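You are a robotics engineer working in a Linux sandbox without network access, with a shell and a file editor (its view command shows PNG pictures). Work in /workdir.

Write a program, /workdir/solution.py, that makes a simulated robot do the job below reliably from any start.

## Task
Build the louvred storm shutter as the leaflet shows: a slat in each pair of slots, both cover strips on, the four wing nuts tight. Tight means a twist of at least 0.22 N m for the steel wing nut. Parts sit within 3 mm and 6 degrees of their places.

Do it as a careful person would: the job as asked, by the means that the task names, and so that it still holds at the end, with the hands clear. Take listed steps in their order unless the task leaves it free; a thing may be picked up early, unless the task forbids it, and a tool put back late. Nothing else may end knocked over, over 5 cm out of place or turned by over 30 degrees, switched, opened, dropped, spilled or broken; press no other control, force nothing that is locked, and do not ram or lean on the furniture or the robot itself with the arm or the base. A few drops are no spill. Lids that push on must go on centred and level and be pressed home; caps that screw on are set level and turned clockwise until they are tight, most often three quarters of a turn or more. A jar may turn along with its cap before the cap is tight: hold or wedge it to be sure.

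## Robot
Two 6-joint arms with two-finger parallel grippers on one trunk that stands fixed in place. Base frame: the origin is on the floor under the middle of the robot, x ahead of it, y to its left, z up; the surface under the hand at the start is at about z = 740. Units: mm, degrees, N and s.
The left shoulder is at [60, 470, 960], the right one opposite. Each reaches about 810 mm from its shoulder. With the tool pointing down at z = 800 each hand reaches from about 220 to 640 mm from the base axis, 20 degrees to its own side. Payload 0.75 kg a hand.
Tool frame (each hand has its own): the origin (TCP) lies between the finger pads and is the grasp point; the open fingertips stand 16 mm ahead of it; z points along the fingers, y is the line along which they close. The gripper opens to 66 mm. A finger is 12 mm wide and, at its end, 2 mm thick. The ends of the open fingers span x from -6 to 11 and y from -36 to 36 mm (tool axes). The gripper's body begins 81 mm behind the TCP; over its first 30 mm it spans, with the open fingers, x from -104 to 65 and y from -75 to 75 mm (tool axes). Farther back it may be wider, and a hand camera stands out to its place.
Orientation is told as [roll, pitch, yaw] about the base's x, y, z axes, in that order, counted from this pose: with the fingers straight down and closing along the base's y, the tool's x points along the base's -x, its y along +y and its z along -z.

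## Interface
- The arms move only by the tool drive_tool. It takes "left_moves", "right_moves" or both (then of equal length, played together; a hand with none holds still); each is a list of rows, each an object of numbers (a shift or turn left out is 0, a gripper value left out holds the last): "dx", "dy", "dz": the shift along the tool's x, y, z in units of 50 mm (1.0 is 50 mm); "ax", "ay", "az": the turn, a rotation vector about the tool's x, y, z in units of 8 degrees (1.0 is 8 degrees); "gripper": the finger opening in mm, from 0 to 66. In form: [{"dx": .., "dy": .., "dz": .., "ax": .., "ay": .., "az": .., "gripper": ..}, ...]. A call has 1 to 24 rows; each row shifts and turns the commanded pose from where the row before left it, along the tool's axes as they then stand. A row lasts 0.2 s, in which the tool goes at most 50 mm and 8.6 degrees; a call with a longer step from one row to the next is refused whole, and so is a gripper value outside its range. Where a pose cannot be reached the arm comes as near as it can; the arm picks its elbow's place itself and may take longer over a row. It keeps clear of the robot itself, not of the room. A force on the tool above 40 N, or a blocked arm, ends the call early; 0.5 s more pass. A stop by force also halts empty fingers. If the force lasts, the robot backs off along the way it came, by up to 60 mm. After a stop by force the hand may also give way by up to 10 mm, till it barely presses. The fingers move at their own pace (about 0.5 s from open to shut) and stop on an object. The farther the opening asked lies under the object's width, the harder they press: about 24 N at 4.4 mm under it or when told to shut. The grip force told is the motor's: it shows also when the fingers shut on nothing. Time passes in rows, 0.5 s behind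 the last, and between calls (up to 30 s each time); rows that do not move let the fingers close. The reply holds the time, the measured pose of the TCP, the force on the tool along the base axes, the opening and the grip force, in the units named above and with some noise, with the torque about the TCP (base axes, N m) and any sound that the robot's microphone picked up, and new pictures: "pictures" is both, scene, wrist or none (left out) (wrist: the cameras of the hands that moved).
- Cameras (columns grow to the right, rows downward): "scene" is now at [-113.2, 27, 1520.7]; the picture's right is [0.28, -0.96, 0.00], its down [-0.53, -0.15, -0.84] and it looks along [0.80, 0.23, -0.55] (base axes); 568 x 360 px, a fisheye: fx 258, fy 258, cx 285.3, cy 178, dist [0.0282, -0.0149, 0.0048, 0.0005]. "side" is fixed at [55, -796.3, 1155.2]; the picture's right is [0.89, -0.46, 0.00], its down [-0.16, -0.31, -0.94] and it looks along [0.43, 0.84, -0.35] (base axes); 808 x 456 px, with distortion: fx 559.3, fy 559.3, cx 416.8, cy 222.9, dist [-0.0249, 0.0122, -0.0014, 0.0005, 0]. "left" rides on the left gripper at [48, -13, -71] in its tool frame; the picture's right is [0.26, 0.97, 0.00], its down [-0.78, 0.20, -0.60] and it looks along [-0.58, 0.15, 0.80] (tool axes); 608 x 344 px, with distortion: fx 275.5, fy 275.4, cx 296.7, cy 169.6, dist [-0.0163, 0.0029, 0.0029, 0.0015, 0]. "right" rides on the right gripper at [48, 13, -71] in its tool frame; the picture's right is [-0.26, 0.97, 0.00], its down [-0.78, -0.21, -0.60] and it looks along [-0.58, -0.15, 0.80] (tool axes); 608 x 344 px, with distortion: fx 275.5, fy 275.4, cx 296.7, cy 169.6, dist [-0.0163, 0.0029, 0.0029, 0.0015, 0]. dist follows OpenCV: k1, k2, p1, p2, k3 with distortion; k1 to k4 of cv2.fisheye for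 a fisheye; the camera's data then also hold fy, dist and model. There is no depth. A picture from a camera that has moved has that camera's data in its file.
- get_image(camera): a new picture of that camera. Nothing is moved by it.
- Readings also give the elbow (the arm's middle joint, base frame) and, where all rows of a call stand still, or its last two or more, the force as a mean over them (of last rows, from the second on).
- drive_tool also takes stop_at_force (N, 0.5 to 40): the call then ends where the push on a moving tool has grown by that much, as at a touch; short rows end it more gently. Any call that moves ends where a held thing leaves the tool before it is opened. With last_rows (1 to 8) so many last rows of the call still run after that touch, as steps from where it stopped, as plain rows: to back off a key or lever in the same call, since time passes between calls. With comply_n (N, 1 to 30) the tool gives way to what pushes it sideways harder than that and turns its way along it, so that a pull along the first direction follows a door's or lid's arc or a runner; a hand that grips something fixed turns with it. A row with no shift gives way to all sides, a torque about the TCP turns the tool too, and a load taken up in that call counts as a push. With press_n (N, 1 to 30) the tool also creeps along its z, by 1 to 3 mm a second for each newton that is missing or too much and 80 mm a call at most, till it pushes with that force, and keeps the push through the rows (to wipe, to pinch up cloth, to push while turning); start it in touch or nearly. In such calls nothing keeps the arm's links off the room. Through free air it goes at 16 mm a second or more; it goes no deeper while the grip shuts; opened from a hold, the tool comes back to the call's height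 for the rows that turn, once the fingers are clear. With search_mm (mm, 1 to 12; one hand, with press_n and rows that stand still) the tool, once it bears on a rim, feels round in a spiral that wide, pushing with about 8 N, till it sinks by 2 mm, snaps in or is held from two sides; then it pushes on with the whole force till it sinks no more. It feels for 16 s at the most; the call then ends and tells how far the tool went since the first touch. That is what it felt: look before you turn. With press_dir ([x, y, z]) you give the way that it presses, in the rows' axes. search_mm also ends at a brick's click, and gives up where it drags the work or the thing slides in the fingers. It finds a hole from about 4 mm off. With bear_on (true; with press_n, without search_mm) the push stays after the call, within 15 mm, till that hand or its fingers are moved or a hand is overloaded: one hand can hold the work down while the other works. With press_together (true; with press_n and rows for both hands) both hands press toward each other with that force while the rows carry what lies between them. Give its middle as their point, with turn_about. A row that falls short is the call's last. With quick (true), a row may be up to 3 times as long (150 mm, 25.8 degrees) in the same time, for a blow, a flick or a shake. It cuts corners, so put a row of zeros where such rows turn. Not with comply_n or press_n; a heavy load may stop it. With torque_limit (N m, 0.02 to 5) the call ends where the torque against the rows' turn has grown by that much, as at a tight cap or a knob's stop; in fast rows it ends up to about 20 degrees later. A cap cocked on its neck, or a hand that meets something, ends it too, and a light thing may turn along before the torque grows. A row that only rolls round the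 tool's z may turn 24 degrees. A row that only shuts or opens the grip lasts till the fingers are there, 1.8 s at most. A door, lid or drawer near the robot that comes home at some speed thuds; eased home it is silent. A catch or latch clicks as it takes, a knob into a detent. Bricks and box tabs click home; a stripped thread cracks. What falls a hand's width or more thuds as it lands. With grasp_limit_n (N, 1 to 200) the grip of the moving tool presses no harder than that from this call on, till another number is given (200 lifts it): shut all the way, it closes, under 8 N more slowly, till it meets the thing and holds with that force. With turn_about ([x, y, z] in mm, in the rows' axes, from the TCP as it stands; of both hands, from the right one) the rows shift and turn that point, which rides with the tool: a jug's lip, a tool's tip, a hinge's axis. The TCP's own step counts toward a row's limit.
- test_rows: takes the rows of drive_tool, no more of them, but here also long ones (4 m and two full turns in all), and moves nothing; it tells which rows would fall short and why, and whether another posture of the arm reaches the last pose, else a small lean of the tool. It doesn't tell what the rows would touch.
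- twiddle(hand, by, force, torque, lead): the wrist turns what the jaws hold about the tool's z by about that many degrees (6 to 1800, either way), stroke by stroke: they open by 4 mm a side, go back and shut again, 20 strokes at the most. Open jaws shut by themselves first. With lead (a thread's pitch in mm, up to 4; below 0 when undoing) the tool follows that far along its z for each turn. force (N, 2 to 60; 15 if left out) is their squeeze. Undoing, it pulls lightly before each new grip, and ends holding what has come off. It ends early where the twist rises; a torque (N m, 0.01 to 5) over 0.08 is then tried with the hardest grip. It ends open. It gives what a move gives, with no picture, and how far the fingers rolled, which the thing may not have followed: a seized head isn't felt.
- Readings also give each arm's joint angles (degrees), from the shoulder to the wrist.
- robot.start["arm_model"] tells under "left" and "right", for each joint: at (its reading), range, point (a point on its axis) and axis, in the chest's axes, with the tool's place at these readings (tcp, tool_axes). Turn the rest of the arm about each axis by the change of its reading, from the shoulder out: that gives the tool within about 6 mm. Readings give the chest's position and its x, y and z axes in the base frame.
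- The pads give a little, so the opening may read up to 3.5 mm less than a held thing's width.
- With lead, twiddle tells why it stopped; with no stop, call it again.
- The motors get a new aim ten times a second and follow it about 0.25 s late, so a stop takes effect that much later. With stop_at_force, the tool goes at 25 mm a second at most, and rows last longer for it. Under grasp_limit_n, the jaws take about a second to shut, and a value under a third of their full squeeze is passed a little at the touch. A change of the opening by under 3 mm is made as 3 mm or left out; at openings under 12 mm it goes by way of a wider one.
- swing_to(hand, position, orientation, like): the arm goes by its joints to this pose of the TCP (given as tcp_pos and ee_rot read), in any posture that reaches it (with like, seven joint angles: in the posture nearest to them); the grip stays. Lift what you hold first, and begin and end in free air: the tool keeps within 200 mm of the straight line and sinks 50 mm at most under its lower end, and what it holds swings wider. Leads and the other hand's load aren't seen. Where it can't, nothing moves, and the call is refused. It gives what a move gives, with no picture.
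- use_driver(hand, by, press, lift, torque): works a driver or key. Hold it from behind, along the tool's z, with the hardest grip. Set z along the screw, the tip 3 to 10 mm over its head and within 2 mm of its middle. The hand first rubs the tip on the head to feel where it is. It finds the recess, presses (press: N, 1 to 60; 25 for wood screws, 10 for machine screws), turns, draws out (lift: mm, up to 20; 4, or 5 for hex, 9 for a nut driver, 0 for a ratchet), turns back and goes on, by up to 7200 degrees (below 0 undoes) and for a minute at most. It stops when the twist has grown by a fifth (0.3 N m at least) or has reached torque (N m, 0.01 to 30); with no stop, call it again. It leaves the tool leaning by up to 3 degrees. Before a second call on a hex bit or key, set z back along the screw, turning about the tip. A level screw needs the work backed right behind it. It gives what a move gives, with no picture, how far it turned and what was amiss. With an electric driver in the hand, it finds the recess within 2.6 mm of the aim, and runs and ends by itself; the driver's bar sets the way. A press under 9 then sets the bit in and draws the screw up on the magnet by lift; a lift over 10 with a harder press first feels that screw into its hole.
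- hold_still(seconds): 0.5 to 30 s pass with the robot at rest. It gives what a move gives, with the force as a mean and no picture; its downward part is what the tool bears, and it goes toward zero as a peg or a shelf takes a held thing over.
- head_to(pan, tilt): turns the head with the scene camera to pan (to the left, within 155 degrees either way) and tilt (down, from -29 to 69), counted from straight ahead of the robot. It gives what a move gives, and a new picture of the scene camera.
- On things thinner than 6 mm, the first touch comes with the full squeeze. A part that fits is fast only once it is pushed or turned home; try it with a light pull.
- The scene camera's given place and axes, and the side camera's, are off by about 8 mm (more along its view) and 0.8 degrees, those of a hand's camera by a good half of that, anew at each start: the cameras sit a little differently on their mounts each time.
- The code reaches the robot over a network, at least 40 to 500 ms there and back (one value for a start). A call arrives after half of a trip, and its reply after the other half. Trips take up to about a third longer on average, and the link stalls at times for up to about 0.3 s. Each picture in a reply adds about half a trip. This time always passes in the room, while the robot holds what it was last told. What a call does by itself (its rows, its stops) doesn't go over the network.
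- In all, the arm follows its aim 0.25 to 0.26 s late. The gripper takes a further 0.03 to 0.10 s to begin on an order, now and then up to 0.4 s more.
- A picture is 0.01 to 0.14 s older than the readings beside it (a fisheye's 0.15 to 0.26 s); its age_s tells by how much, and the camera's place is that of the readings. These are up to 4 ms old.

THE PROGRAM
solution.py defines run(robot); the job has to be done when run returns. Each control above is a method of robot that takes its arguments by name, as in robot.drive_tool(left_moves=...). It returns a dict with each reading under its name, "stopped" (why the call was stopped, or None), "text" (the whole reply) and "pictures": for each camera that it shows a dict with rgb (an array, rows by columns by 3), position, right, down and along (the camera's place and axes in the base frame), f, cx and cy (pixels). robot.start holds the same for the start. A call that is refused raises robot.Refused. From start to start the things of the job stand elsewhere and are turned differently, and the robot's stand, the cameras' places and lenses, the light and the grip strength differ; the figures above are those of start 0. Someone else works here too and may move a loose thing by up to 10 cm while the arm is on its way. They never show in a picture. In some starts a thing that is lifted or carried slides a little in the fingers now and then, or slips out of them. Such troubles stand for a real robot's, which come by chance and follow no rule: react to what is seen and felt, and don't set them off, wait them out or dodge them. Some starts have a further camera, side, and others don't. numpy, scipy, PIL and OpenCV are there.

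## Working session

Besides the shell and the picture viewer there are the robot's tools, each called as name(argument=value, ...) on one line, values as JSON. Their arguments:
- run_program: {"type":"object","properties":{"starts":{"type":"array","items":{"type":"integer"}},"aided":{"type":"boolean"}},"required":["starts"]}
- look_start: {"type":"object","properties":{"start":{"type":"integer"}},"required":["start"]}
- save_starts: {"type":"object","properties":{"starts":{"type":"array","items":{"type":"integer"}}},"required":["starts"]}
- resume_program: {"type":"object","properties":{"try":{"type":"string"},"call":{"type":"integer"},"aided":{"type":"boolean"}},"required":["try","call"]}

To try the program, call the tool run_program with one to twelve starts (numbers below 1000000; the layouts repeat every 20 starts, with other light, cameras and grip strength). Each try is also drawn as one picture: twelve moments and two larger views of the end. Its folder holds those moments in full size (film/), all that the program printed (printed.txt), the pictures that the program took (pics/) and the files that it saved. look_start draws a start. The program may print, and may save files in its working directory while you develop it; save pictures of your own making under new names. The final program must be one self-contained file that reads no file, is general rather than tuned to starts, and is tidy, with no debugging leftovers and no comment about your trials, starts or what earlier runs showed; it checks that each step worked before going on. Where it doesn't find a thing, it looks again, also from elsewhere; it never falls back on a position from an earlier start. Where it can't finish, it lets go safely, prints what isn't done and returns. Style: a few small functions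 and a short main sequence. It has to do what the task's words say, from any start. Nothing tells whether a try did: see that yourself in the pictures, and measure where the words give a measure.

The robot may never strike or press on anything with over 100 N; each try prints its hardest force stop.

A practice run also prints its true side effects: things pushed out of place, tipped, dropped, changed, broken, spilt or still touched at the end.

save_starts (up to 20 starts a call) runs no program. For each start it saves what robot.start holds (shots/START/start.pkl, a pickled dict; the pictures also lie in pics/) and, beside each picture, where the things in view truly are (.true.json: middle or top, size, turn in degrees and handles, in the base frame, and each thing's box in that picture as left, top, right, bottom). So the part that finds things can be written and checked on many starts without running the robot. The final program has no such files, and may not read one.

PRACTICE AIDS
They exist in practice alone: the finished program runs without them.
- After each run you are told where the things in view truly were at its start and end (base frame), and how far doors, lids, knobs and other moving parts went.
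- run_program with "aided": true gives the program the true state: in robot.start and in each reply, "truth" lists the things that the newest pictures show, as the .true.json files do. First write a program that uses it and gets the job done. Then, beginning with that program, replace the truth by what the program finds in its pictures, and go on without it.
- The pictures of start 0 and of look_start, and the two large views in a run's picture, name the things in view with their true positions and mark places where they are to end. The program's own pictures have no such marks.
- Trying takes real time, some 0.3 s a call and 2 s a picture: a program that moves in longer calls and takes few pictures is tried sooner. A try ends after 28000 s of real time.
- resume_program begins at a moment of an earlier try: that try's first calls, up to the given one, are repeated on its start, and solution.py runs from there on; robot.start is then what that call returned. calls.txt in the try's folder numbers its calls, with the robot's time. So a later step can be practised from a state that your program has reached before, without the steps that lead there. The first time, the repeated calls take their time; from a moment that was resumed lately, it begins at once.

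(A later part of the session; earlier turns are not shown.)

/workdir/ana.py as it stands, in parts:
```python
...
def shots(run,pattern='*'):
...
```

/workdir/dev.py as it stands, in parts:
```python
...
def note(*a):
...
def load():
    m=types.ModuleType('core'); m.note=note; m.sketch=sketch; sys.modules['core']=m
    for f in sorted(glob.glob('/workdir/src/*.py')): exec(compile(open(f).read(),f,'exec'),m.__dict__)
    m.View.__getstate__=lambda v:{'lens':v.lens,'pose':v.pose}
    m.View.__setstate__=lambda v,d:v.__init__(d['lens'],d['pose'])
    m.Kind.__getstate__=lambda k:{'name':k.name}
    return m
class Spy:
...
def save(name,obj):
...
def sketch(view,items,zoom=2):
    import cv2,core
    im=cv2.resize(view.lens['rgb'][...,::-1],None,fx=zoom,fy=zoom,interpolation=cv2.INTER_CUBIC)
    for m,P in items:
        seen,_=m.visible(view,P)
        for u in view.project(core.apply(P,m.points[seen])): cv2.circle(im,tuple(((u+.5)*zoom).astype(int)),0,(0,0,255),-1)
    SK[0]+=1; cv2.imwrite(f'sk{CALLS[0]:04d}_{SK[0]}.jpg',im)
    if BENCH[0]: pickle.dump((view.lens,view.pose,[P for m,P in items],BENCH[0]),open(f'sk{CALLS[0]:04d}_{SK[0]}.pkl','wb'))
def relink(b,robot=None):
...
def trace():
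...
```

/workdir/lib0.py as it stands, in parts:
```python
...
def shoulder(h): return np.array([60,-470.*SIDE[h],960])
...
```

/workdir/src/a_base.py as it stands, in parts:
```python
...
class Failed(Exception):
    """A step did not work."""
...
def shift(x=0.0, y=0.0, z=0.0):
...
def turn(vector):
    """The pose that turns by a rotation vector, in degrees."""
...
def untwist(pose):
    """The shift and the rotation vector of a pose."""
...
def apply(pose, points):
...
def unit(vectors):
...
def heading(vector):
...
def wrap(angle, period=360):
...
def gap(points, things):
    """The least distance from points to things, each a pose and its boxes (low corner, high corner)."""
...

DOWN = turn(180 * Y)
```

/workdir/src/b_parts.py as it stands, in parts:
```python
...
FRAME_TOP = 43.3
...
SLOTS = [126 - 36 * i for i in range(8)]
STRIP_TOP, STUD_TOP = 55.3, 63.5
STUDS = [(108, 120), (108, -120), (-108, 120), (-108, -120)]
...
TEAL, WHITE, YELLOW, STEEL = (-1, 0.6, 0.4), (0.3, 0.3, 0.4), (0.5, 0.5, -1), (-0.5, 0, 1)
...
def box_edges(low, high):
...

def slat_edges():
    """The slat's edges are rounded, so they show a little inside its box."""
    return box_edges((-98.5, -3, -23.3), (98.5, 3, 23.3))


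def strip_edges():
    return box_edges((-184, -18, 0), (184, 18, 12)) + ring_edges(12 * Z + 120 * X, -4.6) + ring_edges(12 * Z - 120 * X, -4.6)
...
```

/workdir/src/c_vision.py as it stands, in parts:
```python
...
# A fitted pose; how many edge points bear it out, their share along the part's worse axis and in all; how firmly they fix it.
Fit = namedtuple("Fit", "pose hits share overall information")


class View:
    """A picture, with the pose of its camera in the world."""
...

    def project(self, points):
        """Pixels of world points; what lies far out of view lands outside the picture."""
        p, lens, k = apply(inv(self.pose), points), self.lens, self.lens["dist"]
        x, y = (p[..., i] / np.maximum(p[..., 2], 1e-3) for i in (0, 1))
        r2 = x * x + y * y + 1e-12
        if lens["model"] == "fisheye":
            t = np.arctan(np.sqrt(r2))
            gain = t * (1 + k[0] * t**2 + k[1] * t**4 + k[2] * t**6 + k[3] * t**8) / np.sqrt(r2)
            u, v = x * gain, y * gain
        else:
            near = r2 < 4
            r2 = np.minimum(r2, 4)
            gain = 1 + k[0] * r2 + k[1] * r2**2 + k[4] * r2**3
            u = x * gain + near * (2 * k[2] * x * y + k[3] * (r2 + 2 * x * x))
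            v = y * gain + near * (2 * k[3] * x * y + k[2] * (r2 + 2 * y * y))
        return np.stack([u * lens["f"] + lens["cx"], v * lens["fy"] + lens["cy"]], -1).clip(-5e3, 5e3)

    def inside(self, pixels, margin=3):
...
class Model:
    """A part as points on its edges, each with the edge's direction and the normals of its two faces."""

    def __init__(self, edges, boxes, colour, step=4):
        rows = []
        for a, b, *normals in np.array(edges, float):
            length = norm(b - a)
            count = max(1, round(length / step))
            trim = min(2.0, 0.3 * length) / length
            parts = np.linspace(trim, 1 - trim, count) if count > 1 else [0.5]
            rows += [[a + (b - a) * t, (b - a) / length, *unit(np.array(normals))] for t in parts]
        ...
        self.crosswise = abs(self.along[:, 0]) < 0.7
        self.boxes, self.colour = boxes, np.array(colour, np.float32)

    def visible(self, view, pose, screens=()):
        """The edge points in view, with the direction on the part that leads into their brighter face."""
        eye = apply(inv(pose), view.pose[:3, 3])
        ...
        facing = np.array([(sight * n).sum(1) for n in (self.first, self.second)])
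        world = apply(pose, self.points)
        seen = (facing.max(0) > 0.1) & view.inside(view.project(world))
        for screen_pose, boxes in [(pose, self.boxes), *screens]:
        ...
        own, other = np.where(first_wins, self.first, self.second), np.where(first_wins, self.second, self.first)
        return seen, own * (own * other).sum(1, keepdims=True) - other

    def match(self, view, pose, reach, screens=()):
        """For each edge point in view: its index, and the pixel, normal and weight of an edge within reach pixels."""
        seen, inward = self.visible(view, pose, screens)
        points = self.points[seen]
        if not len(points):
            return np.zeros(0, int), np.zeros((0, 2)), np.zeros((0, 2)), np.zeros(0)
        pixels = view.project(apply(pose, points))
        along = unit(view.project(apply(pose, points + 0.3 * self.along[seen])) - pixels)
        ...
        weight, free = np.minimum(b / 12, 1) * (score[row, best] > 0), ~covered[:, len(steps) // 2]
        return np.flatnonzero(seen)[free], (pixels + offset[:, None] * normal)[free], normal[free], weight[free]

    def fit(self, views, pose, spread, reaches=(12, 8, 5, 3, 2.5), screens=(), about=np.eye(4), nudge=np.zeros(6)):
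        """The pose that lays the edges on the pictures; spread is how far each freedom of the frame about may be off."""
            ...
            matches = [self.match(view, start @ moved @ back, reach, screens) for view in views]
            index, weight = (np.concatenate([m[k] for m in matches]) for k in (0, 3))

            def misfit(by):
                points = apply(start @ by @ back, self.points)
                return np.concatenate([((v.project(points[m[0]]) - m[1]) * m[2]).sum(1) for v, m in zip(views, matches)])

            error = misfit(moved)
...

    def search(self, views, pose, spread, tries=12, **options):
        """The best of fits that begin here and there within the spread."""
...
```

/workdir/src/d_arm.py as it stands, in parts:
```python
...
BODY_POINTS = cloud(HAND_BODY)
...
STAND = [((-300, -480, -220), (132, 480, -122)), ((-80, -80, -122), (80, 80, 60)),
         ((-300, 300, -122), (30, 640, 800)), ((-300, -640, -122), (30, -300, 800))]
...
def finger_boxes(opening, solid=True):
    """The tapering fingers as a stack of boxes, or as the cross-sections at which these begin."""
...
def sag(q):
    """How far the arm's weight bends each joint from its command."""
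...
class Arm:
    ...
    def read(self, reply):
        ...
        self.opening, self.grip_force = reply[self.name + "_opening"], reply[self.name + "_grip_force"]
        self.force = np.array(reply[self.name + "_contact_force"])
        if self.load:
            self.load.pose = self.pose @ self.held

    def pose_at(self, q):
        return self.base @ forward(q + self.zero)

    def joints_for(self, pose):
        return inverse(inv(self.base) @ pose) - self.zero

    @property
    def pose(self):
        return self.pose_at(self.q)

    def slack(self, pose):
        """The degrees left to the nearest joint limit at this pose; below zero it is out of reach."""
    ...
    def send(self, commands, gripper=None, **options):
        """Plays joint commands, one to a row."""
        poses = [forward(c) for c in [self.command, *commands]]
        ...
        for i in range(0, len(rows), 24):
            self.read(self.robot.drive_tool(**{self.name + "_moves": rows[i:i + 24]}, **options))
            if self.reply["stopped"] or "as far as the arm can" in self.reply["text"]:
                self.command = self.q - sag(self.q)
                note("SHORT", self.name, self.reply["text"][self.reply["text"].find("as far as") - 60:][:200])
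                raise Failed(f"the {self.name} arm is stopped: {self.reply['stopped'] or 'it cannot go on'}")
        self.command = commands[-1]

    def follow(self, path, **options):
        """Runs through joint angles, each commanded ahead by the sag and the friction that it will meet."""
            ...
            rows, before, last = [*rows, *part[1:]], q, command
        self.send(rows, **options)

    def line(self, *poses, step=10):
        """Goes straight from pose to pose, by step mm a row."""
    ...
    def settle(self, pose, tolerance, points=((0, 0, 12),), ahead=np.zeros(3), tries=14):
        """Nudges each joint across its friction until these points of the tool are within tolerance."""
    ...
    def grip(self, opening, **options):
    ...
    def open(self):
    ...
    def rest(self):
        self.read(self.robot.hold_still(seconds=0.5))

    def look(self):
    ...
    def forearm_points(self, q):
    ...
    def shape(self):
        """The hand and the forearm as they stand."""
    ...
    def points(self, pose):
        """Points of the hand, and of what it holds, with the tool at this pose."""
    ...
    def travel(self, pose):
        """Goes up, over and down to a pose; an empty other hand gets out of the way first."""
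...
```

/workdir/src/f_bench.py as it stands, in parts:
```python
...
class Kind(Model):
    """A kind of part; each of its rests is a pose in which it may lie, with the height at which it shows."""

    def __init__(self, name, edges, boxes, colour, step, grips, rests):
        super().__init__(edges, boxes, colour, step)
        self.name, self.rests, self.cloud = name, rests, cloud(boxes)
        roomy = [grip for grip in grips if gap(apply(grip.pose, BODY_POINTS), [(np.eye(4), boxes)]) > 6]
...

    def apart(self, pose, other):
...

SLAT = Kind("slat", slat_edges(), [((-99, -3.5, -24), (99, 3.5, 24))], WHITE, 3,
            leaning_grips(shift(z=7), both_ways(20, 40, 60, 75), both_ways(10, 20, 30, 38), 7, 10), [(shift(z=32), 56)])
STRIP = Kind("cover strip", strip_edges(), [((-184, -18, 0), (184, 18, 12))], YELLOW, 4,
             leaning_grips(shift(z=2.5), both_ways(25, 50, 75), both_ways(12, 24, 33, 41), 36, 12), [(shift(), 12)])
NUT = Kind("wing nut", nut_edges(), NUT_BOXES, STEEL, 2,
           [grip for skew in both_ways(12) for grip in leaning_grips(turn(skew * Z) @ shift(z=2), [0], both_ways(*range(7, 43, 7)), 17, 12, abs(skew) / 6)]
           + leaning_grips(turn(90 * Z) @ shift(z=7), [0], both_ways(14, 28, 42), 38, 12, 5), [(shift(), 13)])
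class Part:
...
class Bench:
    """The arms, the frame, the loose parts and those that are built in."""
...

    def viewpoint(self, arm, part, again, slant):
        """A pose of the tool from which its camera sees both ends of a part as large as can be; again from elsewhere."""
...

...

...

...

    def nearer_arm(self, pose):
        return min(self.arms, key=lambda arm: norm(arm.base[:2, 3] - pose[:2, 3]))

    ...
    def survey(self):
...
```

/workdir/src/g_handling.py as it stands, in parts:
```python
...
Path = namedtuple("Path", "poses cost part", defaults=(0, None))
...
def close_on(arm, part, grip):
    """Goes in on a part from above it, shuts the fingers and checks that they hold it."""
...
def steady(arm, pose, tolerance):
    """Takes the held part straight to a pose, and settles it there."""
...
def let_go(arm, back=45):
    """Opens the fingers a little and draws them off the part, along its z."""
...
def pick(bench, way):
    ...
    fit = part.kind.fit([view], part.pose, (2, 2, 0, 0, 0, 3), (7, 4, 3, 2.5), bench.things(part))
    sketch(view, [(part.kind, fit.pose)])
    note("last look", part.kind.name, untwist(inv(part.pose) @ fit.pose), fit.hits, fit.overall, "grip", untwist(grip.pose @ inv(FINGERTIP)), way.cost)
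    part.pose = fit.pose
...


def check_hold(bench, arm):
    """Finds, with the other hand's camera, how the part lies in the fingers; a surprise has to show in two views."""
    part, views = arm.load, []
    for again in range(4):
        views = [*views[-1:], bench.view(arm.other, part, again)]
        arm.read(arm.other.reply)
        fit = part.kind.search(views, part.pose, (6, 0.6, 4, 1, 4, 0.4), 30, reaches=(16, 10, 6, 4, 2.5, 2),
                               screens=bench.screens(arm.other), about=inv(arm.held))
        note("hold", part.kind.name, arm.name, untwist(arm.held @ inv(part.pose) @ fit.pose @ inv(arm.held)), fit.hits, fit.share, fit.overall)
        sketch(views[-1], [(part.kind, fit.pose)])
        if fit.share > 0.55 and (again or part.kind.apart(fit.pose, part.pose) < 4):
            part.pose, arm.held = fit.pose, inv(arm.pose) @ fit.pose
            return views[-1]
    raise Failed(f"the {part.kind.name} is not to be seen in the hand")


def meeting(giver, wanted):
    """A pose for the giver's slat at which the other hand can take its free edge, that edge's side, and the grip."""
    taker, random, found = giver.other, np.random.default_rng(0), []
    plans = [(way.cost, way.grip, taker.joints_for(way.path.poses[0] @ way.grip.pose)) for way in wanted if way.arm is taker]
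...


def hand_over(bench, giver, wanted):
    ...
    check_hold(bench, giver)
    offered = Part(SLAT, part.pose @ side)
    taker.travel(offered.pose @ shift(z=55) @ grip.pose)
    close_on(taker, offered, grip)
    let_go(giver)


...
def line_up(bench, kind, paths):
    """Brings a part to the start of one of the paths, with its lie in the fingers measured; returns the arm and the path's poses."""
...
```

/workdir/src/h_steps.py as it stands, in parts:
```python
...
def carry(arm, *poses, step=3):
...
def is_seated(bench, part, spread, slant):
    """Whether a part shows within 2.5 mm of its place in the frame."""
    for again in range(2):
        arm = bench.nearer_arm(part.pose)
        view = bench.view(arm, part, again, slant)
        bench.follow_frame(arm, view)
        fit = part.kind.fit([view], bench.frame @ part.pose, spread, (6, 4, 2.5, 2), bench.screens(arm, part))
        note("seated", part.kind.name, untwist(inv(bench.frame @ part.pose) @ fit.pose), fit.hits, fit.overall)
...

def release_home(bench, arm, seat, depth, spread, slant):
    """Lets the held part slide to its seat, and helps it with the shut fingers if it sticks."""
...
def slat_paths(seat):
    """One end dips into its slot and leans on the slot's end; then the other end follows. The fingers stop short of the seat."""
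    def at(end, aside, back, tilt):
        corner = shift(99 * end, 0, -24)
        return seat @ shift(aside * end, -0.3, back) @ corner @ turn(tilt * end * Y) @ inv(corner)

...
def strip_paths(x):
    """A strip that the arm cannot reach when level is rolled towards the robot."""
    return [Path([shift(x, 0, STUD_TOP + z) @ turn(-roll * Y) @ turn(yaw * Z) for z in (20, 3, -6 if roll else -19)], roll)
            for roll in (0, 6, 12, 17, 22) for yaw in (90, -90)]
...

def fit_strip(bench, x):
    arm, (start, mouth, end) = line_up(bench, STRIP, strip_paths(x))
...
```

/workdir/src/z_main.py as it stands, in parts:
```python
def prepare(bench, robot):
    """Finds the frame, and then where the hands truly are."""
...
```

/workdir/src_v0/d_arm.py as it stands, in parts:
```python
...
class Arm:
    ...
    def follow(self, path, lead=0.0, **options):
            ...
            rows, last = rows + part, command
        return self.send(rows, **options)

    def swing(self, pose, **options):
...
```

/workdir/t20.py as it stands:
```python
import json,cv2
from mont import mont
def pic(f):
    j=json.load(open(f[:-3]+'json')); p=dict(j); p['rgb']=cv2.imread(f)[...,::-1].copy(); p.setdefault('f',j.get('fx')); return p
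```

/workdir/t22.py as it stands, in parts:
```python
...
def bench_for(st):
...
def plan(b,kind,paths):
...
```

```bash
cd /workdir && export OMP_NUM_THREADS=1 OPENBLAS_NUM_THREADS=1 && cat > t26.py <<'E'
from ana import *
S=shots('runs/021_start4')[-6:]
b=S[-1][3]; arm=b.right
vs=[]
for n,v,P,bb in S:
    v.pose=arm.pose@inv(bb.right.pose)@v.pose; vs.append(v)
scr=arm.shape()
g=SLAT.search(vs,arm.load.pose,(3,3,3,2,2,2),10,reaches=(10,6,4,2.5,2),screens=scr,about=inv(arm.held))
print('all',untwist(arm.held@inv(arm.load.pose)@g.pose@inv(arm.held)),g.hits,g.share)
ims=[]
for v in vs:
    idx,px,nr,w=SLAT.match(v,g.pose,3,scr); pts=SLAT.points[idx]; e=((px-v.project(apply(g.pose,pts)))*nr).sum(1)
    out=[]
    for key in sorted({(SLAT.crosswise[i],)+(tuple(np.sign(p[1:])) if not SLAT.crosswise[i] else (np.sign(p[0]),np.sign(p[1]) if abs(SLAT.along[i][2])>.5 else 0)) for i,p in zip(idx,pts)}):
        for half in ((-1,1) if not key[0] else (0,)):
            m=np.array([(SLAT.crosswise[i],)+(tuple(np.sign(p[1:])) if not SLAT.crosswise[i] else (np.sign(p[0]),np.sign(p[1]) if abs(SLAT.along[i][2])>.5 else 0))==key and p[0]*half>=0 for i,p in zip(idx,pts)])&(w>0)
            if m.sum()>2: out.append(f"{'end x,y' if key[0] else 'long y,z'}{key[1]:+.0f}{key[2]:+.0f}h{half:+d}:{np.median(e[m]):+.1f}({m.sum()})")
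    print((inv(g.pose)@v.pose)[:3,3].round(),' '.join(out))
    z=5; im=cv2.resize(v.lens['rgb'][...,::-1],None,fx=z,fy=z,interpolation=cv2.INTER_CUBIC)
    for u in v.project(apply(g.pose,pts)): cv2.circle(im,tuple(((u+.5)*z).astype(int)),1,(0,0,255),-1)
    for end in (-85,85):
        c=((v.project(apply(g.pose,[end,0,0]))+.5)*z).astype(int); im2=np.pad(im,((220,220),(220,220),(0,0))); ims.append(im2[c[1]:c[1]+440,c[0]:c[0]+440])
cv2.imwrite('v/a.png',np.vstack([np.hstack(ims[i:i+4]) for i in (0,4)]))
E
python t26.py
```

```text
all [-0.55  0.47 -0.63 -1.05 -0.01  0.49] 866 0.9342857142857143
[-20. 192. -20.] long y,z+1-1h-1:-1.2(30) long y,z+1-1h+1:-1.1(31) long y,z+1+1h-1:-0.7(29) long y,z+1+1h+1:-0.7(16) end x,y-1+1h+0:+0.9(16) end x,y+1+1h+0:+0.0(16)
[ 18. 273. -94.] long y,z-1-1h-1:-0.1(26) long y,z-1-1h+1:+0.4(25) long y,z+1-1h-1:-1.5(26) long y,z+1-1h+1:-1.1(27) long y,z+1+1h-1:-0.1(29) long y,z+1+1h+1:-0.0(26) end x,y-1+1h+0:+0.0(16) end x,y+1+1h+0:+0.2(16)
[ 29. 236.  68.] long y,z-1+1h-1:-0.5(27) long y,z-1+1h+1:-0.3(23) long y,z+1-1h-1:-0.4(18) long y,z+1-1h+1:-0.5(30) end x,y-1+1h+0:+0.4(16) end x,y+1+1h+0:-0.0(16)
[ 31. 192. 150.] long y,z-1+1h-1:+0.1(24) long y,z-1+1h+1:+0.0(23) long y,z+1-1h-1:-0.1(33) long y,z+1-1h+1:-0.0(30) end x,y-1+1h+0:+0.9(16) end x,y+1+1h+0:+0.1(16)
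[-84. 243.  69.] long y,z-1+1h-1:+0.1(29) long y,z-1+1h+1:-0.4(19) long y,z+1-1h-1:-0.8(30) long y,z+1-1h+1:-0.7(29) end x,y-1+1h+0:-0.2(16) end x,y+1+1h+0:+0.3(16)
[ 38. 230.  54.] long y,z-1+1h-1:-1.3(16) long y,z-1+1h+1:-1.0(22) long y,z+1-1h-1:+0.1(33) long y,z+1-1h+1:+0.1(29) end x,y-1+1h+0:+0.7(16) end x,y+1+1h+0:+0.0(16)
```

View /workdir/v/a.png

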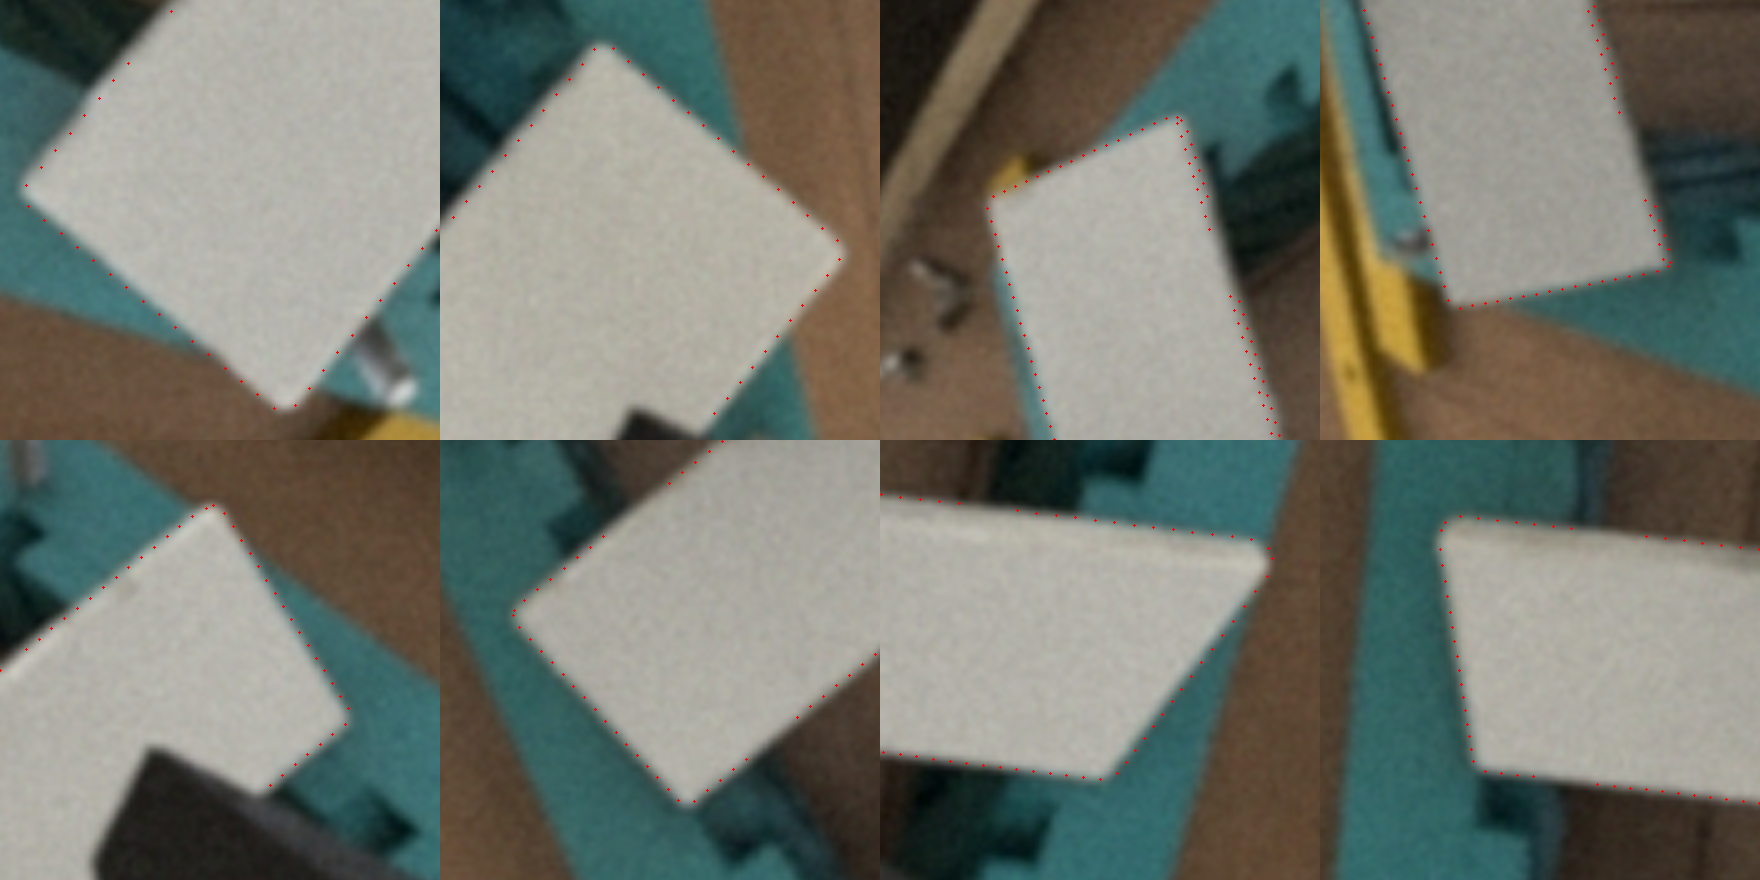

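```bash
cd /workdir && cp -r src src_v1 && python - <<'E'
s=open('src/c_vision.py').read()
s=s.replace('''    """A part as points on its edges, each with the edge's direction and the normals of its two faces."""

    def __init__(self, edges, boxes, colour, step=4):''','''    """A part as points on its edges, each with the edge's direction and the normals of its two faces; radius rounds the edges."""

    def __init__(self, edges, boxes, colour, step=4, radius=0):''')
s=s.replace('''        self.boxes, self.colour = boxes, np.array(colour, np.float32)
''','''        self.boxes, self.colour, self.radius = boxes, np.array(colour, np.float32), radius
''')
s=s.replace('''        """The edge points in view, with the direction on the part that leads into their brighter face."""''',
'''        """Which edge points are in view, where they show on the part, and the direction that leads into their brighter face."""''')
s=s.replace('''        world = apply(pose, self.points)
        seen =''','''        points = self.points + self.radius * (unit(abs(facing[1:].T) * self.first + abs(facing[:1].T) * self.second) - self.first - self.second)
        world = apply(pose, points)
        seen =''')
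s=s.replace('''        return seen, own * (own * other).sum(1, keepdims=True) - other
''','''        return seen, points, own * (own * other).sum(1, keepdims=True) - other

    def insight(self, eye):
        """How much each edge point moves across the line of sight as the part shifts and turns, mm for mm."""
        sight = eye - self.points
        across = np.cross(sight, self.along) / np.square(sight).sum(1, keepdims=True)
        levers = np.sqrt(np.square(self.points).mean(0).sum() - np.square(self.points).mean(0))
        return np.c_[across, np.cross(self.points, across) / levers]
''')
s=s.replace('''        """For each edge point in view: its index, and the pixel, normal and weight of an edge within reach pixels."""
        seen, inward = self.visible(view, pose, screens)
        points = self.points[seen]
        if not len(points):
            return np.zeros(0, int), np.zeros((0, 2)), np.zeros((0, 2)), np.zeros(0)
''','''        """The edge points in view, each with its index and the pixel, normal and weight of an edge within reach pixels."""
        seen, points, inward = self.visible(view, pose, screens)
        points = points[seen]
        if not len(points):
            return Match(points, np.zeros(0, int), points[:, :2], points[:, :2], np.zeros(0))
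''')
s=s.replace('''        return np.flatnonzero(seen)[free], (pixels + offset[:, None] * normal)[free], normal[free], weight[free]
''','''        return Match(points[free], np.flatnonzero(seen)[free], (pixels + offset[:, None] * normal)[free], normal[free], weight[free])
''')
s=s.replace('''            index, weight = (np.concatenate([m[k] for m in matches]) for k in (0, 3))

            def misfit(by):
                points = apply(start @ by @ back, self.points)
                return np.concatenate([((v.project(points[m[0]]) - m[1]) * m[2]).sum(1) for v, m in zip(views, matches)])
''','''            index, weight = np.concatenate([m.indices for m in matches]), np.concatenate([m.weights for m in matches])

            def misfit(by):
                return np.concatenate([((v.project(apply(start @ by @ back, m.points)) - m.pixels) * m.normals).sum(1) for v, m in zip(views, matches)])
''')
s=s.replace('''Fit = namedtuple("Fit", "pose hits share overall information")
''','''Fit = namedtuple("Fit", "pose hits share overall information")
Match = namedtuple("Match", "points indices pixels normals weights")
''')
s=s.replace('''    def project(self, points):''','''    def moved(self, by):
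        view = copy.copy(self)
        view.pose = by @ self.pose
        return view

    def project(self, points):''')
open('src/c_vision.py','w').write(s)
s=open('src/a_base.py').read(); open('src/a_base.py','w').write('import copy\n'+s)
s=open('dev.py').read()
s=s.replace("""        seen,_=m.visible(view,P)
        for u in view.project(core.apply(P,m.points[seen]))""","""        seen,pts,_=m.visible(view,P)
        for u in view.project(core.apply(P,pts[seen]))""").replace("cv2.circle(im,tuple(((u+.5)*zoom).astype(int)),0,","cv2.circle(im,tuple(((u+.5)*zoom).astype(int)),1,")
s=s.replace("""    m.View.__setstate__=""","""    def vcopy(v):
        w=object.__new__(m.View); w.__dict__.update(v.__dict__); return w
    m.View.__copy__=vcopy
    m.View.__setstate__=""")
open('dev.py','w').write(s)
E
export OMP_NUM_THREADS=1 OPENBLAS_NUM_THREADS=1 && cat > t26.py <<'E'
from ana import *
S=shots('runs/021_start4')[-6:]
b=S[-1][3]; arm=b.right
vs=[v.moved(arm.pose@inv(bb.right.pose)) for n,v,P,bb in S]
scr=arm.shape()
def res(M,g,vs): 
    e=[]
    for v in vs:
        m=M.match(v,g.pose,3,scr); e+=list((((m.pixels-v.project(apply(g.pose,m.points)))*m.normals).sum(1))[m.weights>0])
    return np.abs(e).clip(0,1.5).mean()
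for L,W,r in ((99,24,2),(98.5,24,2),(98,24,2),(98.5,24,1.5),(98.5,24,2.5),(98.5,24.2,2.5),(98.5,23.8,1.5)):
    M=Model(box_edges((-L,-3.5,-W),(L,3.5,W)),SLAT.boxes,WHITE,3,r)
    F=lambda vs: M.fit(vs,arm.load.pose,(6,1.5,4,2,4,1.2),screens=scr,about=inv(arm.held))
    g=F(vs); d=lambda g: untwist(arm.held@inv(arm.load.pose)@g.pose@inv(arm.held))
    print(L,W,r,d(g),g.hits,round(res(M,g,vs),3),'single yaw',[round(d(F([v]))[5],1) for v in vs],'y',[round(d(F([v]))[1],1) for v in vs])
    print('    pairs',[d(F([vs[i],vs[j]]))[[1,3,5]] for i,j in ((0,3),(1,3),(1,2),(0,1))])
E
python t26.py | sed 's/np.float64//g; s/array//g'
```

```text
99 24 2 [-0.62  0.46 -0.5  -0.68 -0.04  0.44] 889 0.332 single yaw [(0.6), (0.7), (0.1), (0.3), (0.7), (0.1)] y [(0.6), (-0.0), (0.3), (-0.2), (0.1), (0.0)]
    pairs [([ 0.52, -0.7 ,  0.48]), ([ 0.47, -0.74,  0.44]), ([ 0.44, -0.65,  0.23]), ([0.5 , 0.12, 0.34])]
98.5 24 2 [-0.7   0.7  -0.56 -0.68 -0.04  0.47] 774 0.304 single yaw [(0.3), (0.6), (0.4), (0.4), (0.3), (0.6)] y [(1.2), (-0.6), (0.6), (0.2), (0.7), (0.6)]
    pairs [([ 0.74, -0.61,  0.48]), ([ 0.56, -0.74,  0.5 ]), ([ 0.56, -0.85,  0.37]), ([ 0.76, -0.18,  0.48])]
98 24 2 [-1.06  0.71 -0.56 -0.68 -0.04  0.46] 696 0.315 single yaw [(0.3), (0.5), (0.4), (0.4), (0.1), (0.7)] y [(1.2), (-0.9), (0.6), (0.2), (0.6), (0.6)]
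    pairs [([ 0.74, -0.64,  0.47]), ([ 0.56, -0.75,  0.49]), ([ 0.57, -0.82,  0.36]), ([ 0.74, -0.18,  0.47])]
98.5 24 1.5 [-0.68  0.84 -0.49  0.04 -0.05  0.42] 887 0.305 single yaw [(0.3), (0.8), (0.5), (0.4), (0.2), (0.7)] y [(0.8), (0.6), (1.0), (0.6), (0.4), (0.4)]
    pairs [([0.91, 0.11, 0.45]), ([0.69, 0.01, 0.46]), ([ 0.63, -0.3 ,  0.44]), ([ 0.68, -0.29,  0.24])]
98.5 24 2.5 [-0.34  0.54 -0.63 -1.4  -0.04  0.48] 710 0.319 single yaw [(0.3), (0.8), (0.3), (0.4), (0.2), (0.6)] y [(1.5), (-0.6), (0.7), (0.3), (0.8), (0.9)]
    pairs [([ 0.53, -1.43,  0.47]), ([ 0.45, -1.45,  0.5 ]), ([ 0.73, -1.19,  0.35]), ([ 1.09, -0.22,  0.45])]
98.5 24.2 2.5 [-0.34  0.62 -0.58 -0.93 -0.05  0.46] 706 0.311 single yaw [(0.3), (0.6), (0.3), (0.4), (0.1), (0.7)] y [(0.3), (-1.2), (0.3), (0.2), (0.3), (0.4)]
    pairs [([ 0.65, -0.89,  0.45]), ([ 0.56, -0.96,  0.47]), ([ 0.53, -1.09,  0.34]), ([ 0.13, -1.17,  0.46])]
98.5 23.8 1.5 [-0.71  0.72 -0.53 -0.42 -0.03  0.45] 888 0.324 single yaw [(0.7), (0.7), (0.2), (0.3), (0.5), (0.2)] y [(1.2), (0.9), (0.9), (0.4), (0.7), (0.6)]
    pairs [([ 0.75, -0.38,  0.46]), ([ 0.58, -0.45,  0.5 ]), ([ 0.76, -0.51,  0.42]), ([1.15, 0.42, 0.38])]
```

```bash
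cd /workdir && python - <<'E'
def sub(f,a,b):
    s=open(f).read(); assert s.count(a)==1,(f,a,s.count(a)); open(f,'w').write(s.replace(a,b))
sub('src/b_parts.py','''def slat_edges():
    """The slat's edges are rounded, so they show a little inside its box."""
    return box_edges((-98.5, -3, -23.3), (98.5, 3, 23.3))


''','')
f='src/f_bench.py'
sub(f,'''    def __init__(self, name, edges, boxes, colour, step, grips, rests):
        super().__init__(edges, boxes, colour, step)
''','''    def __init__(self, name, edges, boxes, colour, step, radius, grips, rests):
        super().__init__(edges, boxes, colour, step, radius)
''')
sub(f,'''SLAT = Kind("slat", slat_edges(), [((-99, -3.5, -24), (99, 3.5, 24))], WHITE, 3,''','''SLAT_BOX = ((-98.8, -3.5, -24), (98.8, 3.5, 24))
SLAT = Kind("slat", box_edges(*SLAT_BOX), [SLAT_BOX], WHITE, 3, 1.6,''')
sub(f,"YELLOW, 4,","YELLOW, 4, 0,")
sub(f,"STEEL, 2,","STEEL, 2, 0,")
s=open(f).read()
a=s.index("    def viewpoint("); b=s.index("    def nearer_arm(")
s=s[:a]+'''    def viewpoint(self, arm, part, before, slant):
        """The pose of the tool from which its camera adds most to what the views before tell of a part's pose."""
        lens, kind, screens, found = arm.lens, part.kind, self.screens(arm, part), []

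        def insight(view, seen):
            rows = kind.insight(apply(inv(part.pose), view.pose[:3, 3]))[seen]
            return rows.T @ rows

        def worth(seen):
            return 1 / np.trace(inv(known + insight(lens, seen)))

        known = sum((insight(view, kind.visible(view, part.pose, screens)[0]) for view in before), 1e-6 * np.eye(6))
        for _ in range(20000):
            way, tilt, far, roll, nod, pan = RANDOM.uniform((-180, 0, 130, -180, -22, -15), (180, slant, 260 + np.ptp(kind.points[:, 0]), 180, 8, 15))
            lens.pose = shift(*part.pose[:3, 3]) @ turn(way * Z) @ turn(tilt * Y) @ shift(z=far) @ DOWN @ turn(roll * Z) @ turn((nod, pan, 0))
            tool = lens.pose @ inv(arm.mount)
            if arm.slack(tool) > 4 and all(norm((lens.pose - view.pose)[:3, 3]) > 90 for view in before):
                seen = kind.visible(lens, part.pose)[0] & lens.inside(lens.project(apply(part.pose, kind.points)), 40)
                found.append((worth(seen), 1 - abs(arm.joints_for(tool) - arm.q).max() / 600, seen, tool))
            if len(found) > 400:
                break
        things = self.things() + [(part.pose, kind.boxes), arm.leaflet, (arm.base, STAND)] + (arm.other.shape() if arm.other.load else [])
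        best, choice = 0, None
        for most, ease, seen, tool in sorted(found, key=lambda item: -item[0]):
            points, lens.pose = np.r_[arm.points(tool), arm.forearm_points(arm.joints_for(tool))], tool @ arm.mount
            if most * ease > best and points[:, 2].min() > 40 and gap(points, things) > 45:
                value = ease * worth(seen & kind.visible(lens, part.pose, screens + [(tool, finger_boxes(54))])[0])
                if value > best:
                    best, choice = value, tool
        if choice is None:
            raise Failed(f"the {arm.name} hand finds no place to look from")
        return choice

    def view(self, arm, part, before=(), slant=70):
        arm.open()
        arm.travel(self.viewpoint(arm, part, before, slant))
        return arm.look()

    def follow_frame(self, arm, views):
        """The frame has a little play between its corner blocks; this finds where it now lies."""
        load = [(arm.other.load.pose, arm.other.load.kind.boxes)] if arm.other.load else []
        fit = FRAME.fit(views, shift(*self.frame[:2, 3]) @ turn(heading(self.frame[:2, 0]) * Z), (1, 1, 0.3, 0.05, 0.05, 0.3), (4, 2.5, 2),
                        self.screens(arm) + load)
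        note("frame", untwist(fit.pose), fit.hits, fit.share)
        if fit.share > 0.4:
            self.frame = fit.pose

'''+s[b:]
open(f,'w').write(s)
sub('src/a_base.py',"DOWN = turn(180 * Y)\n","DOWN = turn(180 * Y)\nRANDOM = np.random.default_rng(0)\n")

f='src/d_arm.py'
sub(f,'''        self.force = np.array(reply[self.name + "_contact_force"])
        if self.load:
            self.load.pose = self.pose @ self.held
''','''        self.force = np.array(reply[self.name + "_contact_force"])
        self.torque = -np.dot(reply[self.name + "_moment"], told[:3, 2])
        if self.load:
            self.load.pose = self.pose @ self.held

    def take_in(self, reply):
        """Reads both arms, and notices a part that has left the fingers."""
        for arm in (self, self.other):
            arm.read(reply)
        for arm in (self, self.other):
            if arm.load and arm.opening < 2.5:
                name, arm.load = arm.load.kind.name, None
                note("DROP", name, arm.name, arm.pose[:3, 3])
                raise Failed(f"the {name} has slipped out of the fingers")
''')
sub(f,'''        """Plays joint commands, one to a row."""''','''        """Plays joint commands, one to a row; returns whether they ran through without meeting a torque_limit."""''')
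sub(f,'''            self.read(self.robot.drive_tool(**{self.name + "_moves": rows[i:i + 24]}, **options))
            if self.reply["stopped"] or "as far as the arm can" in self.reply["text"]:
                self.command = self.q - sag(self.q)
                note("SHORT", self.name, self.reply["text"][self.reply["text"].find("as far as") - 60:][:200])
                raise Failed(f"the {self.name} arm is stopped: {self.reply['stopped'] or 'it cannot go on'}")
        self.command = commands[-1]
''','''            reply = self.robot.drive_tool(**{self.name + "_moves": rows[i:i + 24]}, **options)
            trouble = reply["stopped"] or ("as far as the arm can" in reply["text"] and "it cannot go on")
            self.read(reply)
            self.command = self.q - sag(self.q) if trouble else commands[:i + 24][-1]
            self.take_in(reply)
            if trouble and "torque_limit" in options and "torque" in trouble:
                return False
            if trouble:
                note("SHORT", self.name, self.reply["text"][self.reply["text"].find("as far as") - 60:][:200])
                raise Failed(f"the {self.name} arm is stopped: {trouble}")
        return True
''')
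sub(f,"        self.send(rows, **options)\n","        return self.send(rows, **options)\n")
sub(f,"self.read(self.robot.hold_still(seconds=0.5))","self.take_in(self.robot.hold_still(seconds=0.5))")

f='src/g_handling.py'
s=open(f).read()
a=s.index("def check_hold("); b=s.index("def meeting(")
s=s[:a]+'''def check_hold(bench, arm):
    """Finds, in two views of the other hand's camera, how the part lies in the fingers."""
    part, shots = arm.load, []
    for _ in range(5):
        view = bench.view(arm.other, part, [view for view, _ in shots[-1:]])
        shots = [*shots[-1:], (view, arm.pose)]
        sketch(view, [(part.kind, part.pose)])
        if len(shots) == 2:
            views = [view.moved(arm.pose @ inv(then)) for view, then in shots]
            fit = part.kind.search(views, part.pose, (6, 1.5, 4, 2, 4, 1.2), 30, reaches=(16, 10, 6, 4, 2.5, 2),
                                   screens=bench.screens(arm.other), about=inv(arm.held))
            note("hold", part.kind.name, arm.name, untwist(arm.held @ inv(part.pose) @ fit.pose @ inv(arm.held)), fit.hits, fit.share, fit.overall)
            if fit.share > 0.55:
                part.pose, arm.held = fit.pose, inv(arm.pose) @ fit.pose
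                return [view for view, _ in shots]
    raise Failed(f"the {part.kind.name} is not to be seen in the hand")


'''+s[b:]
open(f,'w').write(s)
sub(f,'''    offered = Part(SLAT, part.pose @ side)
    taker.travel(offered.pose @ shift(z=55) @ grip.pose)
    close_on(taker, offered, grip)
''','''    taker.travel(part.pose @ side @ shift(z=55) @ grip.pose)
    close_on(taker, Part(SLAT, part.pose @ side), grip)
''')
sub(f,'fit.hits, fit.overall, "grip"','fit.hits, fit.share, fit.overall, "grip"')

f='src/h_steps.py'
sub(f,'''    for again in range(2):
        arm = bench.nearer_arm(part.pose)
        view = bench.view(arm, part, again, slant)
        bench.follow_frame(arm, view)
        fit = part.kind.fit([view],''','''    arm, views = bench.nearer_arm(part.pose), []
    for _ in range(2):
        views = [bench.view(arm, part, views, slant)]
        bench.follow_frame(arm, views)
        fit = part.kind.fit(views,''')
sub(f,"sketch(view, [(part.kind, fit.pose)])","sketch(views[0], [(part.kind, fit.pose)])")
sub(f,'''        return seat @ shift(aside * end, -0.3, back) @''','''        return seat @ shift(aside * end, -1.2 if back > 40 else 0, back) @''')
sub(f,'''The fingers stop short of the seat."""''','''The fingers stop short of the seat.
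    The aim is a little low, since the slots' lower lips guide the slat in."""''')
sub(f,"for z in (20, 3, -6 if roll else -19)","for z in (20, 2.5, -6 if roll else -19)")
s=open(f).read()
a=s.index("def fit_strip(")
s=s[:a]+'''def feel_for(arm, mouth, stride):
    """Holds the part over its mouth, then over places round it, one after the other."""
    for angle in (None, None, 0, 120, 240, 60, 180, 300):
        pose = mouth if angle is None else shift(*turn(angle * Z)[:3, 0] * stride) @ mouth
        ok = steady(arm, pose, 0.6)
        note("mouth", angle, ok, untwist(inv(pose) @ arm.load.pose))
        yield pose


def fit_strip(bench, x):
    arm, (start, mouth, end) = line_up(bench, STRIP, strip_paths(x))
    for pose in feel_for(arm, mouth, 0.9):
        carry(arm, shift(z=-9) @ pose, step=2.5)
        if (pose - arm.load.pose)[2, 3] > 5.5:
            carry(arm, end)
            check_hold(bench, arm)
            note("in", untwist(inv(end) @ arm.load.pose))
            if STRIP.apart(arm.load.pose, end) < 6:
                return release_home(bench, arm, shift(x, 0, FRAME_TOP) @ turn(90 * Z), 9.5, (1, 1, 3, 3, 1, 0.3), 70)
            break
    carry(arm, shift(z=25) @ arm.load.pose, start, step=6)
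    raise Failed("the cover strip does not go onto its studs")


def nut_paths(stud):
    """The nut comes down on its stud and is turned a little, to catch the thread."""
    return [Path([shift(*stud, STUD_TOP + z) @ turn((yaw - spin) * Z) for z, spin in ((22, 0), (2.5, 0), (0, 30))]) for yaw in range(0, 360, 10)]


def start_nut(bench, stud):
    arm, (start, mouth, _) = line_up(bench, NUT, nut_paths(stud))
    for pose in feel_for(arm, mouth, 1.5):
        pressed = [shift(z=-6) @ pose @ turn(-spin * Z) for spin in range(0, 31, 5)]
        carry(arm, pressed[0], step=2)
        carry(arm, *pressed[1:])
        low = arm.load.pose
        carry(arm, shift(z=9) @ pressed[-1])
        note("pull", (arm.load.pose - low)[2, 3], low[2, 3])
        if (arm.load.pose - low)[2, 3] < 2.5:
            carry(arm, low)
            nut = Part(NUT, shift(*stud, STUD_TOP - 1) @ turn(heading((inv(bench.frame) @ low)[:2, 0]) * Z))
            let_go(arm)
            bench.built.append(nut)
            return nut
    carry(arm, start)
    raise Failed("the wing nut does not catch its thread")


def fork(arm, place, lean, roll, back=0):
    """The tool's pose with the fingers astride the nut at this place; it leans away from the shoulder."""
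    bearing = heading((place - arm.base)[:2, 3])
    return shift(*place[:3, 3] + 12.5 * Z) @ turn(bearing * Z) @ turn(-lean * Y) @ DOWN @ turn(roll * Z) @ shift(z=-10.5 - back)


def fork_way(bench, place):
    """The arm that can roll its fingers round a nut with the least lean, and that lean."""
    for lean, arm in itertools.product(range(45), bench.arms):
        poses = [fork(arm, place, lean, roll, back) for roll in range(-160, 76, 47) for back in (0, 25)]
        if all(arm.slack(pose) > 3 and gap(apply(pose, BODY_POINTS), [arm.leaflet]) > 10 for pose in poses):
            return arm, lean
    raise Failed("no hand can turn the wing nut")


def tighten(bench, nut, limit=0.45):
    """Spins a nut down by its wings, half a turn to a stroke, until it resists with the twist that is wanted."""
    arm, lean = fork_way(bench, bench.frame @ nut.pose)
    roll = wrap(heading((bench.frame @ nut.pose - arm.base)[:2, 3]) - heading(nut.pose[:2, 0]) + 70, 180) - 70
    note("fork", arm.name, lean, roll)
    arm.grip(28)
    arm.travel(fork(arm, bench.frame @ nut.pose, lean, roll, 25))
    for stroke in range(18):
        at = functools.partial(fork, arm, bench.frame @ nut.pose, lean)
        arm.settle(at(roll, 25), 1.5)
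        arm.line(at(roll), step=5)
        arm.settle(at(roll), 1, tries=4)
        e = untwist(inv(at(roll)) @ arm.pose)
        arm.grip(21)
        free = arm.follow([arm.joints_for(at(r)) for r in np.arange(roll + 8, 76, 8)], torque_limit=0.12)
        note("stroke", stroke, e, free, arm.q[5], arm.torque, arm.force, arm.opening, untwist(inv(at(0)) @ arm.pose)[:3])
        if stroke % 4 == 0 or not free:
            sketch(arm.look(), [(NUT, bench.frame @ nut.pose)])
        roll = 75 if free else untwist(inv(at(0)) @ arm.pose)[5]
        while not free and roll < 160 and arm.torque < limit:
            roll += 2
            arm.follow([arm.joints_for(at(roll))])
            note("  twist", roll, arm.q[5], arm.torque, arm.force, arm.opening, untwist(inv(at(0)) @ arm.pose)[:3])
        tight = arm.torque >= limit
        arm.follow([arm.joints_for(at(r)) for r in np.linspace(roll, max(roll - 60, -165), 9)[1:]])
        arm.grip(28)
        arm.line(at(max(roll - 60, -165), 25))
        nut.pose[2, 3] = max(STRIP_TOP, nut.pose[2, 3] - 0.625)
        if tight:
            return
        roll = wrap(roll - 55 + 70.1, 180) - 70.1
        arm.follow([arm.joints_for(at(roll, 25))])
    raise Failed("the wing nut does not get tight")
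'''
open(f,'w').write(s)
E
cat > t28.py <<'E'
from t22 import *
for st in map(int,sys.argv[1:]):
    b,F=bench_for(st); out=[]; t=time.time()
    b.loose=[p for p in b.loose if p.kind is NUT]
    b.built=[Part(SLAT,shift(0, s, 23.3) @ turn(45 * X)) for s in SLOTS]+[Part(STRIP,shift(x, 0, FRAME_TOP) @ turn(90 * Z)) for x in (108,-108)]
    for stud in STUDS:
        s,p=plan(b,NUT,nut_paths(stud))
        try: a,lean=fork_way(b,shift(*stud,STUD_TOP)); a2,l2=fork_way(b,shift(*stud,STRIP_TOP)); s+=f'({a.name[0]}{lean},{l2})'
        except Failed: s+='(nofork)'
        out.append(s)
        if p: b.loose.remove(p)
    print(st,F[:2],' '.join(out),f'{time.time()-t:.0f}s',flush=True)
E
export OMP_NUM_THREADS=1 OPENBLAS_NUM_THREADS=1; python t28.py 0 1 2 3 4 5 6 7 8 9 > v/o1.txt & python t28.py 10 11 12 13 14 15 16 17 18 19; wait; cat v/o1.txt
```

```text
10 [490.0, 50.0] r0>l2(l6,6) r4/r3(r21,21) r1>l0(l0,0) r4/r0(r0,0) 21s
11 [490.0, -50.0] r0>l3(l21,21) r3/r2(r6,6) r3/l0(l0,0) NOPICK(r0,0) 15s
12 [440.0, 0.0] r0>l2(l2,2) r2/r2(r2,2) r3/l0(l0,0) NOPICK(r0,0) 21s
13 [440.0, -50.0] l3/l3(l10,9) r1/r1(r0,0) r2/l0(l0,0) NOPICK(r0,0) 23s
14 [490.0, 50.0] r0>l2(l6,6) r4/r3(r21,21) r1>l0(l0,0) NOPICK(r0,0) 19s
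15 [390.0, -50.0] r4/l1(l0,0) r0/r0(r0,0) r1/l0(l0,0) r7>r0(r0,0) 37s
16 [390.0, -50.0] r4/l1(l0,0) r0/r0(r0,0) r1/l0(l0,0) r7>r0(r0,0) 37s
17 [390.0, 100.0] r1>l0(l0,0) r3/r3(r9,9) r1>l0(l0,0) r3/r0(l0,0) 34s
18 [390.0, -50.0] r4/l1(l0,0) r0/r0(r0,0) NOPICK(l0,0) NOPICK(r0,0) 31s
19 [540.0, 50.0] r0>l3(l18,18) r5/r5(r33,34) r1>l0(l0,0) r1/r1(r0,0) 14s
0 [490.0, 100.0] r0>l1(l0,0) r4/r4(r30,30) r1>l0(l0,0) r1/r1(l0,0) 24s
1 [440.0, 100.0] r0>l1(l0,0) r3/r3(r19,19) r1>l0(l0,0) r6>r0(l0,0) 26s
2 [540.0, -50.0] r0>l5(l33,34) r3/r3(r18,18) r3/l1(l0,0) r5>r0(r0,0) 14s
3 [440.0, 50.0] r1>l1(l0,0) r4/r3(r10,9) r4/l0(l0,0) r1/r0(r0,0) 24s
4 [390.0, 50.0] r0>l0(l0,0) r1/r1(r0,0) r4/l0(l0,0) r8>r0(l0,0) 35s
5 [440.0, -50.0] r0>l3(l10,9) r1/r1(r0,0) r2/l0(l0,0) r2/r0(r0,0) 30s
6 [490.0, -100.0] r8/l4(l30,30) r2/r1(r0,0) r1/l1(l0,0) r12>r0(r0,0) 27s
7 [440.0, -100.0] r4/l3(l19,19) r1/r1(r0,0) r1/l0(l0,0) r0/r0(r0,0) 29s
8 [440.0, -50.0] r0>l3(l10,9) r1/r1(r0,0) r2/l0(l0,0) r1/r0(r0,0) 23s
9 [490.0, 100.0] r0>l1(l0,0) r4/r4(r30,30) r0>l0(l0,0) r1/r1(l0,0) 21s
```

```bash
cd /workdir && cat > solution.py <<'E'
import sys,pickle,traceback; sys.path.insert(0,'/workdir')
import dev; from dev import note,sketch
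c=dev.load(); from core import *
def attempt(b,name,f,*a):
    for k in range(3):
        try: r=f(b,*a); dev.save(name,b); return r
        except Failed as e:
            note('FAILED',name,e); print('failed',name,e)
            if not any(x.load for x in b.arms) or k==2: raise
def run(robot):
    try:
        robot=dev.Spy(robot,0); dev.trace(); b=Bench(robot)
        prepare(b,robot); b.survey()
        note('found',[sum(p.kind is k for p in b.loose) for k in (SLAT,STRIP,NUT)])
        dev.save('surveyed',b)
        for i,x in enumerate((108,-108)): attempt(b,f'strip{i}',fit_strip,x)
        for i,s in enumerate(STUDS[:2]):
            nut=attempt(b,f'nut{i}',start_nut,s)
            attempt(b,f'tight{i}',tighten,nut,(0.45,1.5)[i])
    except Exception: note(traceback.format_exc()); print('EXCEPTION')
E
export OMP_NUM_THREADS=1 OPENBLAS_NUM_THREADS=1; cat > t29.py <<'E'
from ana import *
import time
lens,pose,P,b=pickle.load(open(sorted(glob.glob('runs/021_start4/sk*.pkl'))[-1],'rb')); dev.relink(b)
seat=shift(0,SLOTS[3],23.3)@turn(45*X)
for part,arm,slant in ((b.right.load,b.left,70),(b.built[1],b.left,25),(b.loose[-1],b.right,70),([p for p in b.loose if p.kind is STRIP][0],b.right,70)):
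    before=[]
    for k in range(3):
        t=time.time(); tool=b.viewpoint(arm,part,before,slant); v=arm.lens.moved(np.eye(4)); v.pose=tool@arm.mount; before=[v]
        print(part.kind.name,(inv(part.pose)@v.pose)[:3,3].round(),arm.joints_for(tool).round(),round(time.time()-t,1)); arm.q=arm.joints_for(tool)
E
python t29.py
```

```text
slat [-119.  205.  -12.] [ -37.   19.  134. -120.   61.   45.] 0.6
slat [148. 154.  79.] [-42.  57.  28.  -5.  92. 140.] 0.9
slat [ -7. 206. -87.] [-33.  16. 118. -61.  37. 130.] 0.6
slat [ 36. 120. 135.] [-46.  23.  97.  -2.  45. 162.] 2.8
slat [ 58. 214.  97.] [-35.  10. 113. -19.  26. 167.] 3.1
slat [ 69. 126. 181.] [-49.  28.  84.  20.  54. 162.] 2.7
wing nut [ -7. -42. 229.] [ 57.  -7. 134. -21.  57. -29.] 0.5
wing nut [133.  81. 186.] [ 37.  22. 103.  12.  75. 104.] 0.5
wing nut [ 157. -181.  123.] [ -8.  25. 119.  29.  72. 114.] 0.5
cover strip [-191.  -83.  219.] [ -8.  -1. 150.  85.  54. -35.] 0.5
cover strip [-104.  150.  192.] [ 47.  44.  65. -17.  99.  46.] 0.5
cover strip [-13. -71. 282.] [  1.  16. 101.  38.  66.  50.] 0.6
```

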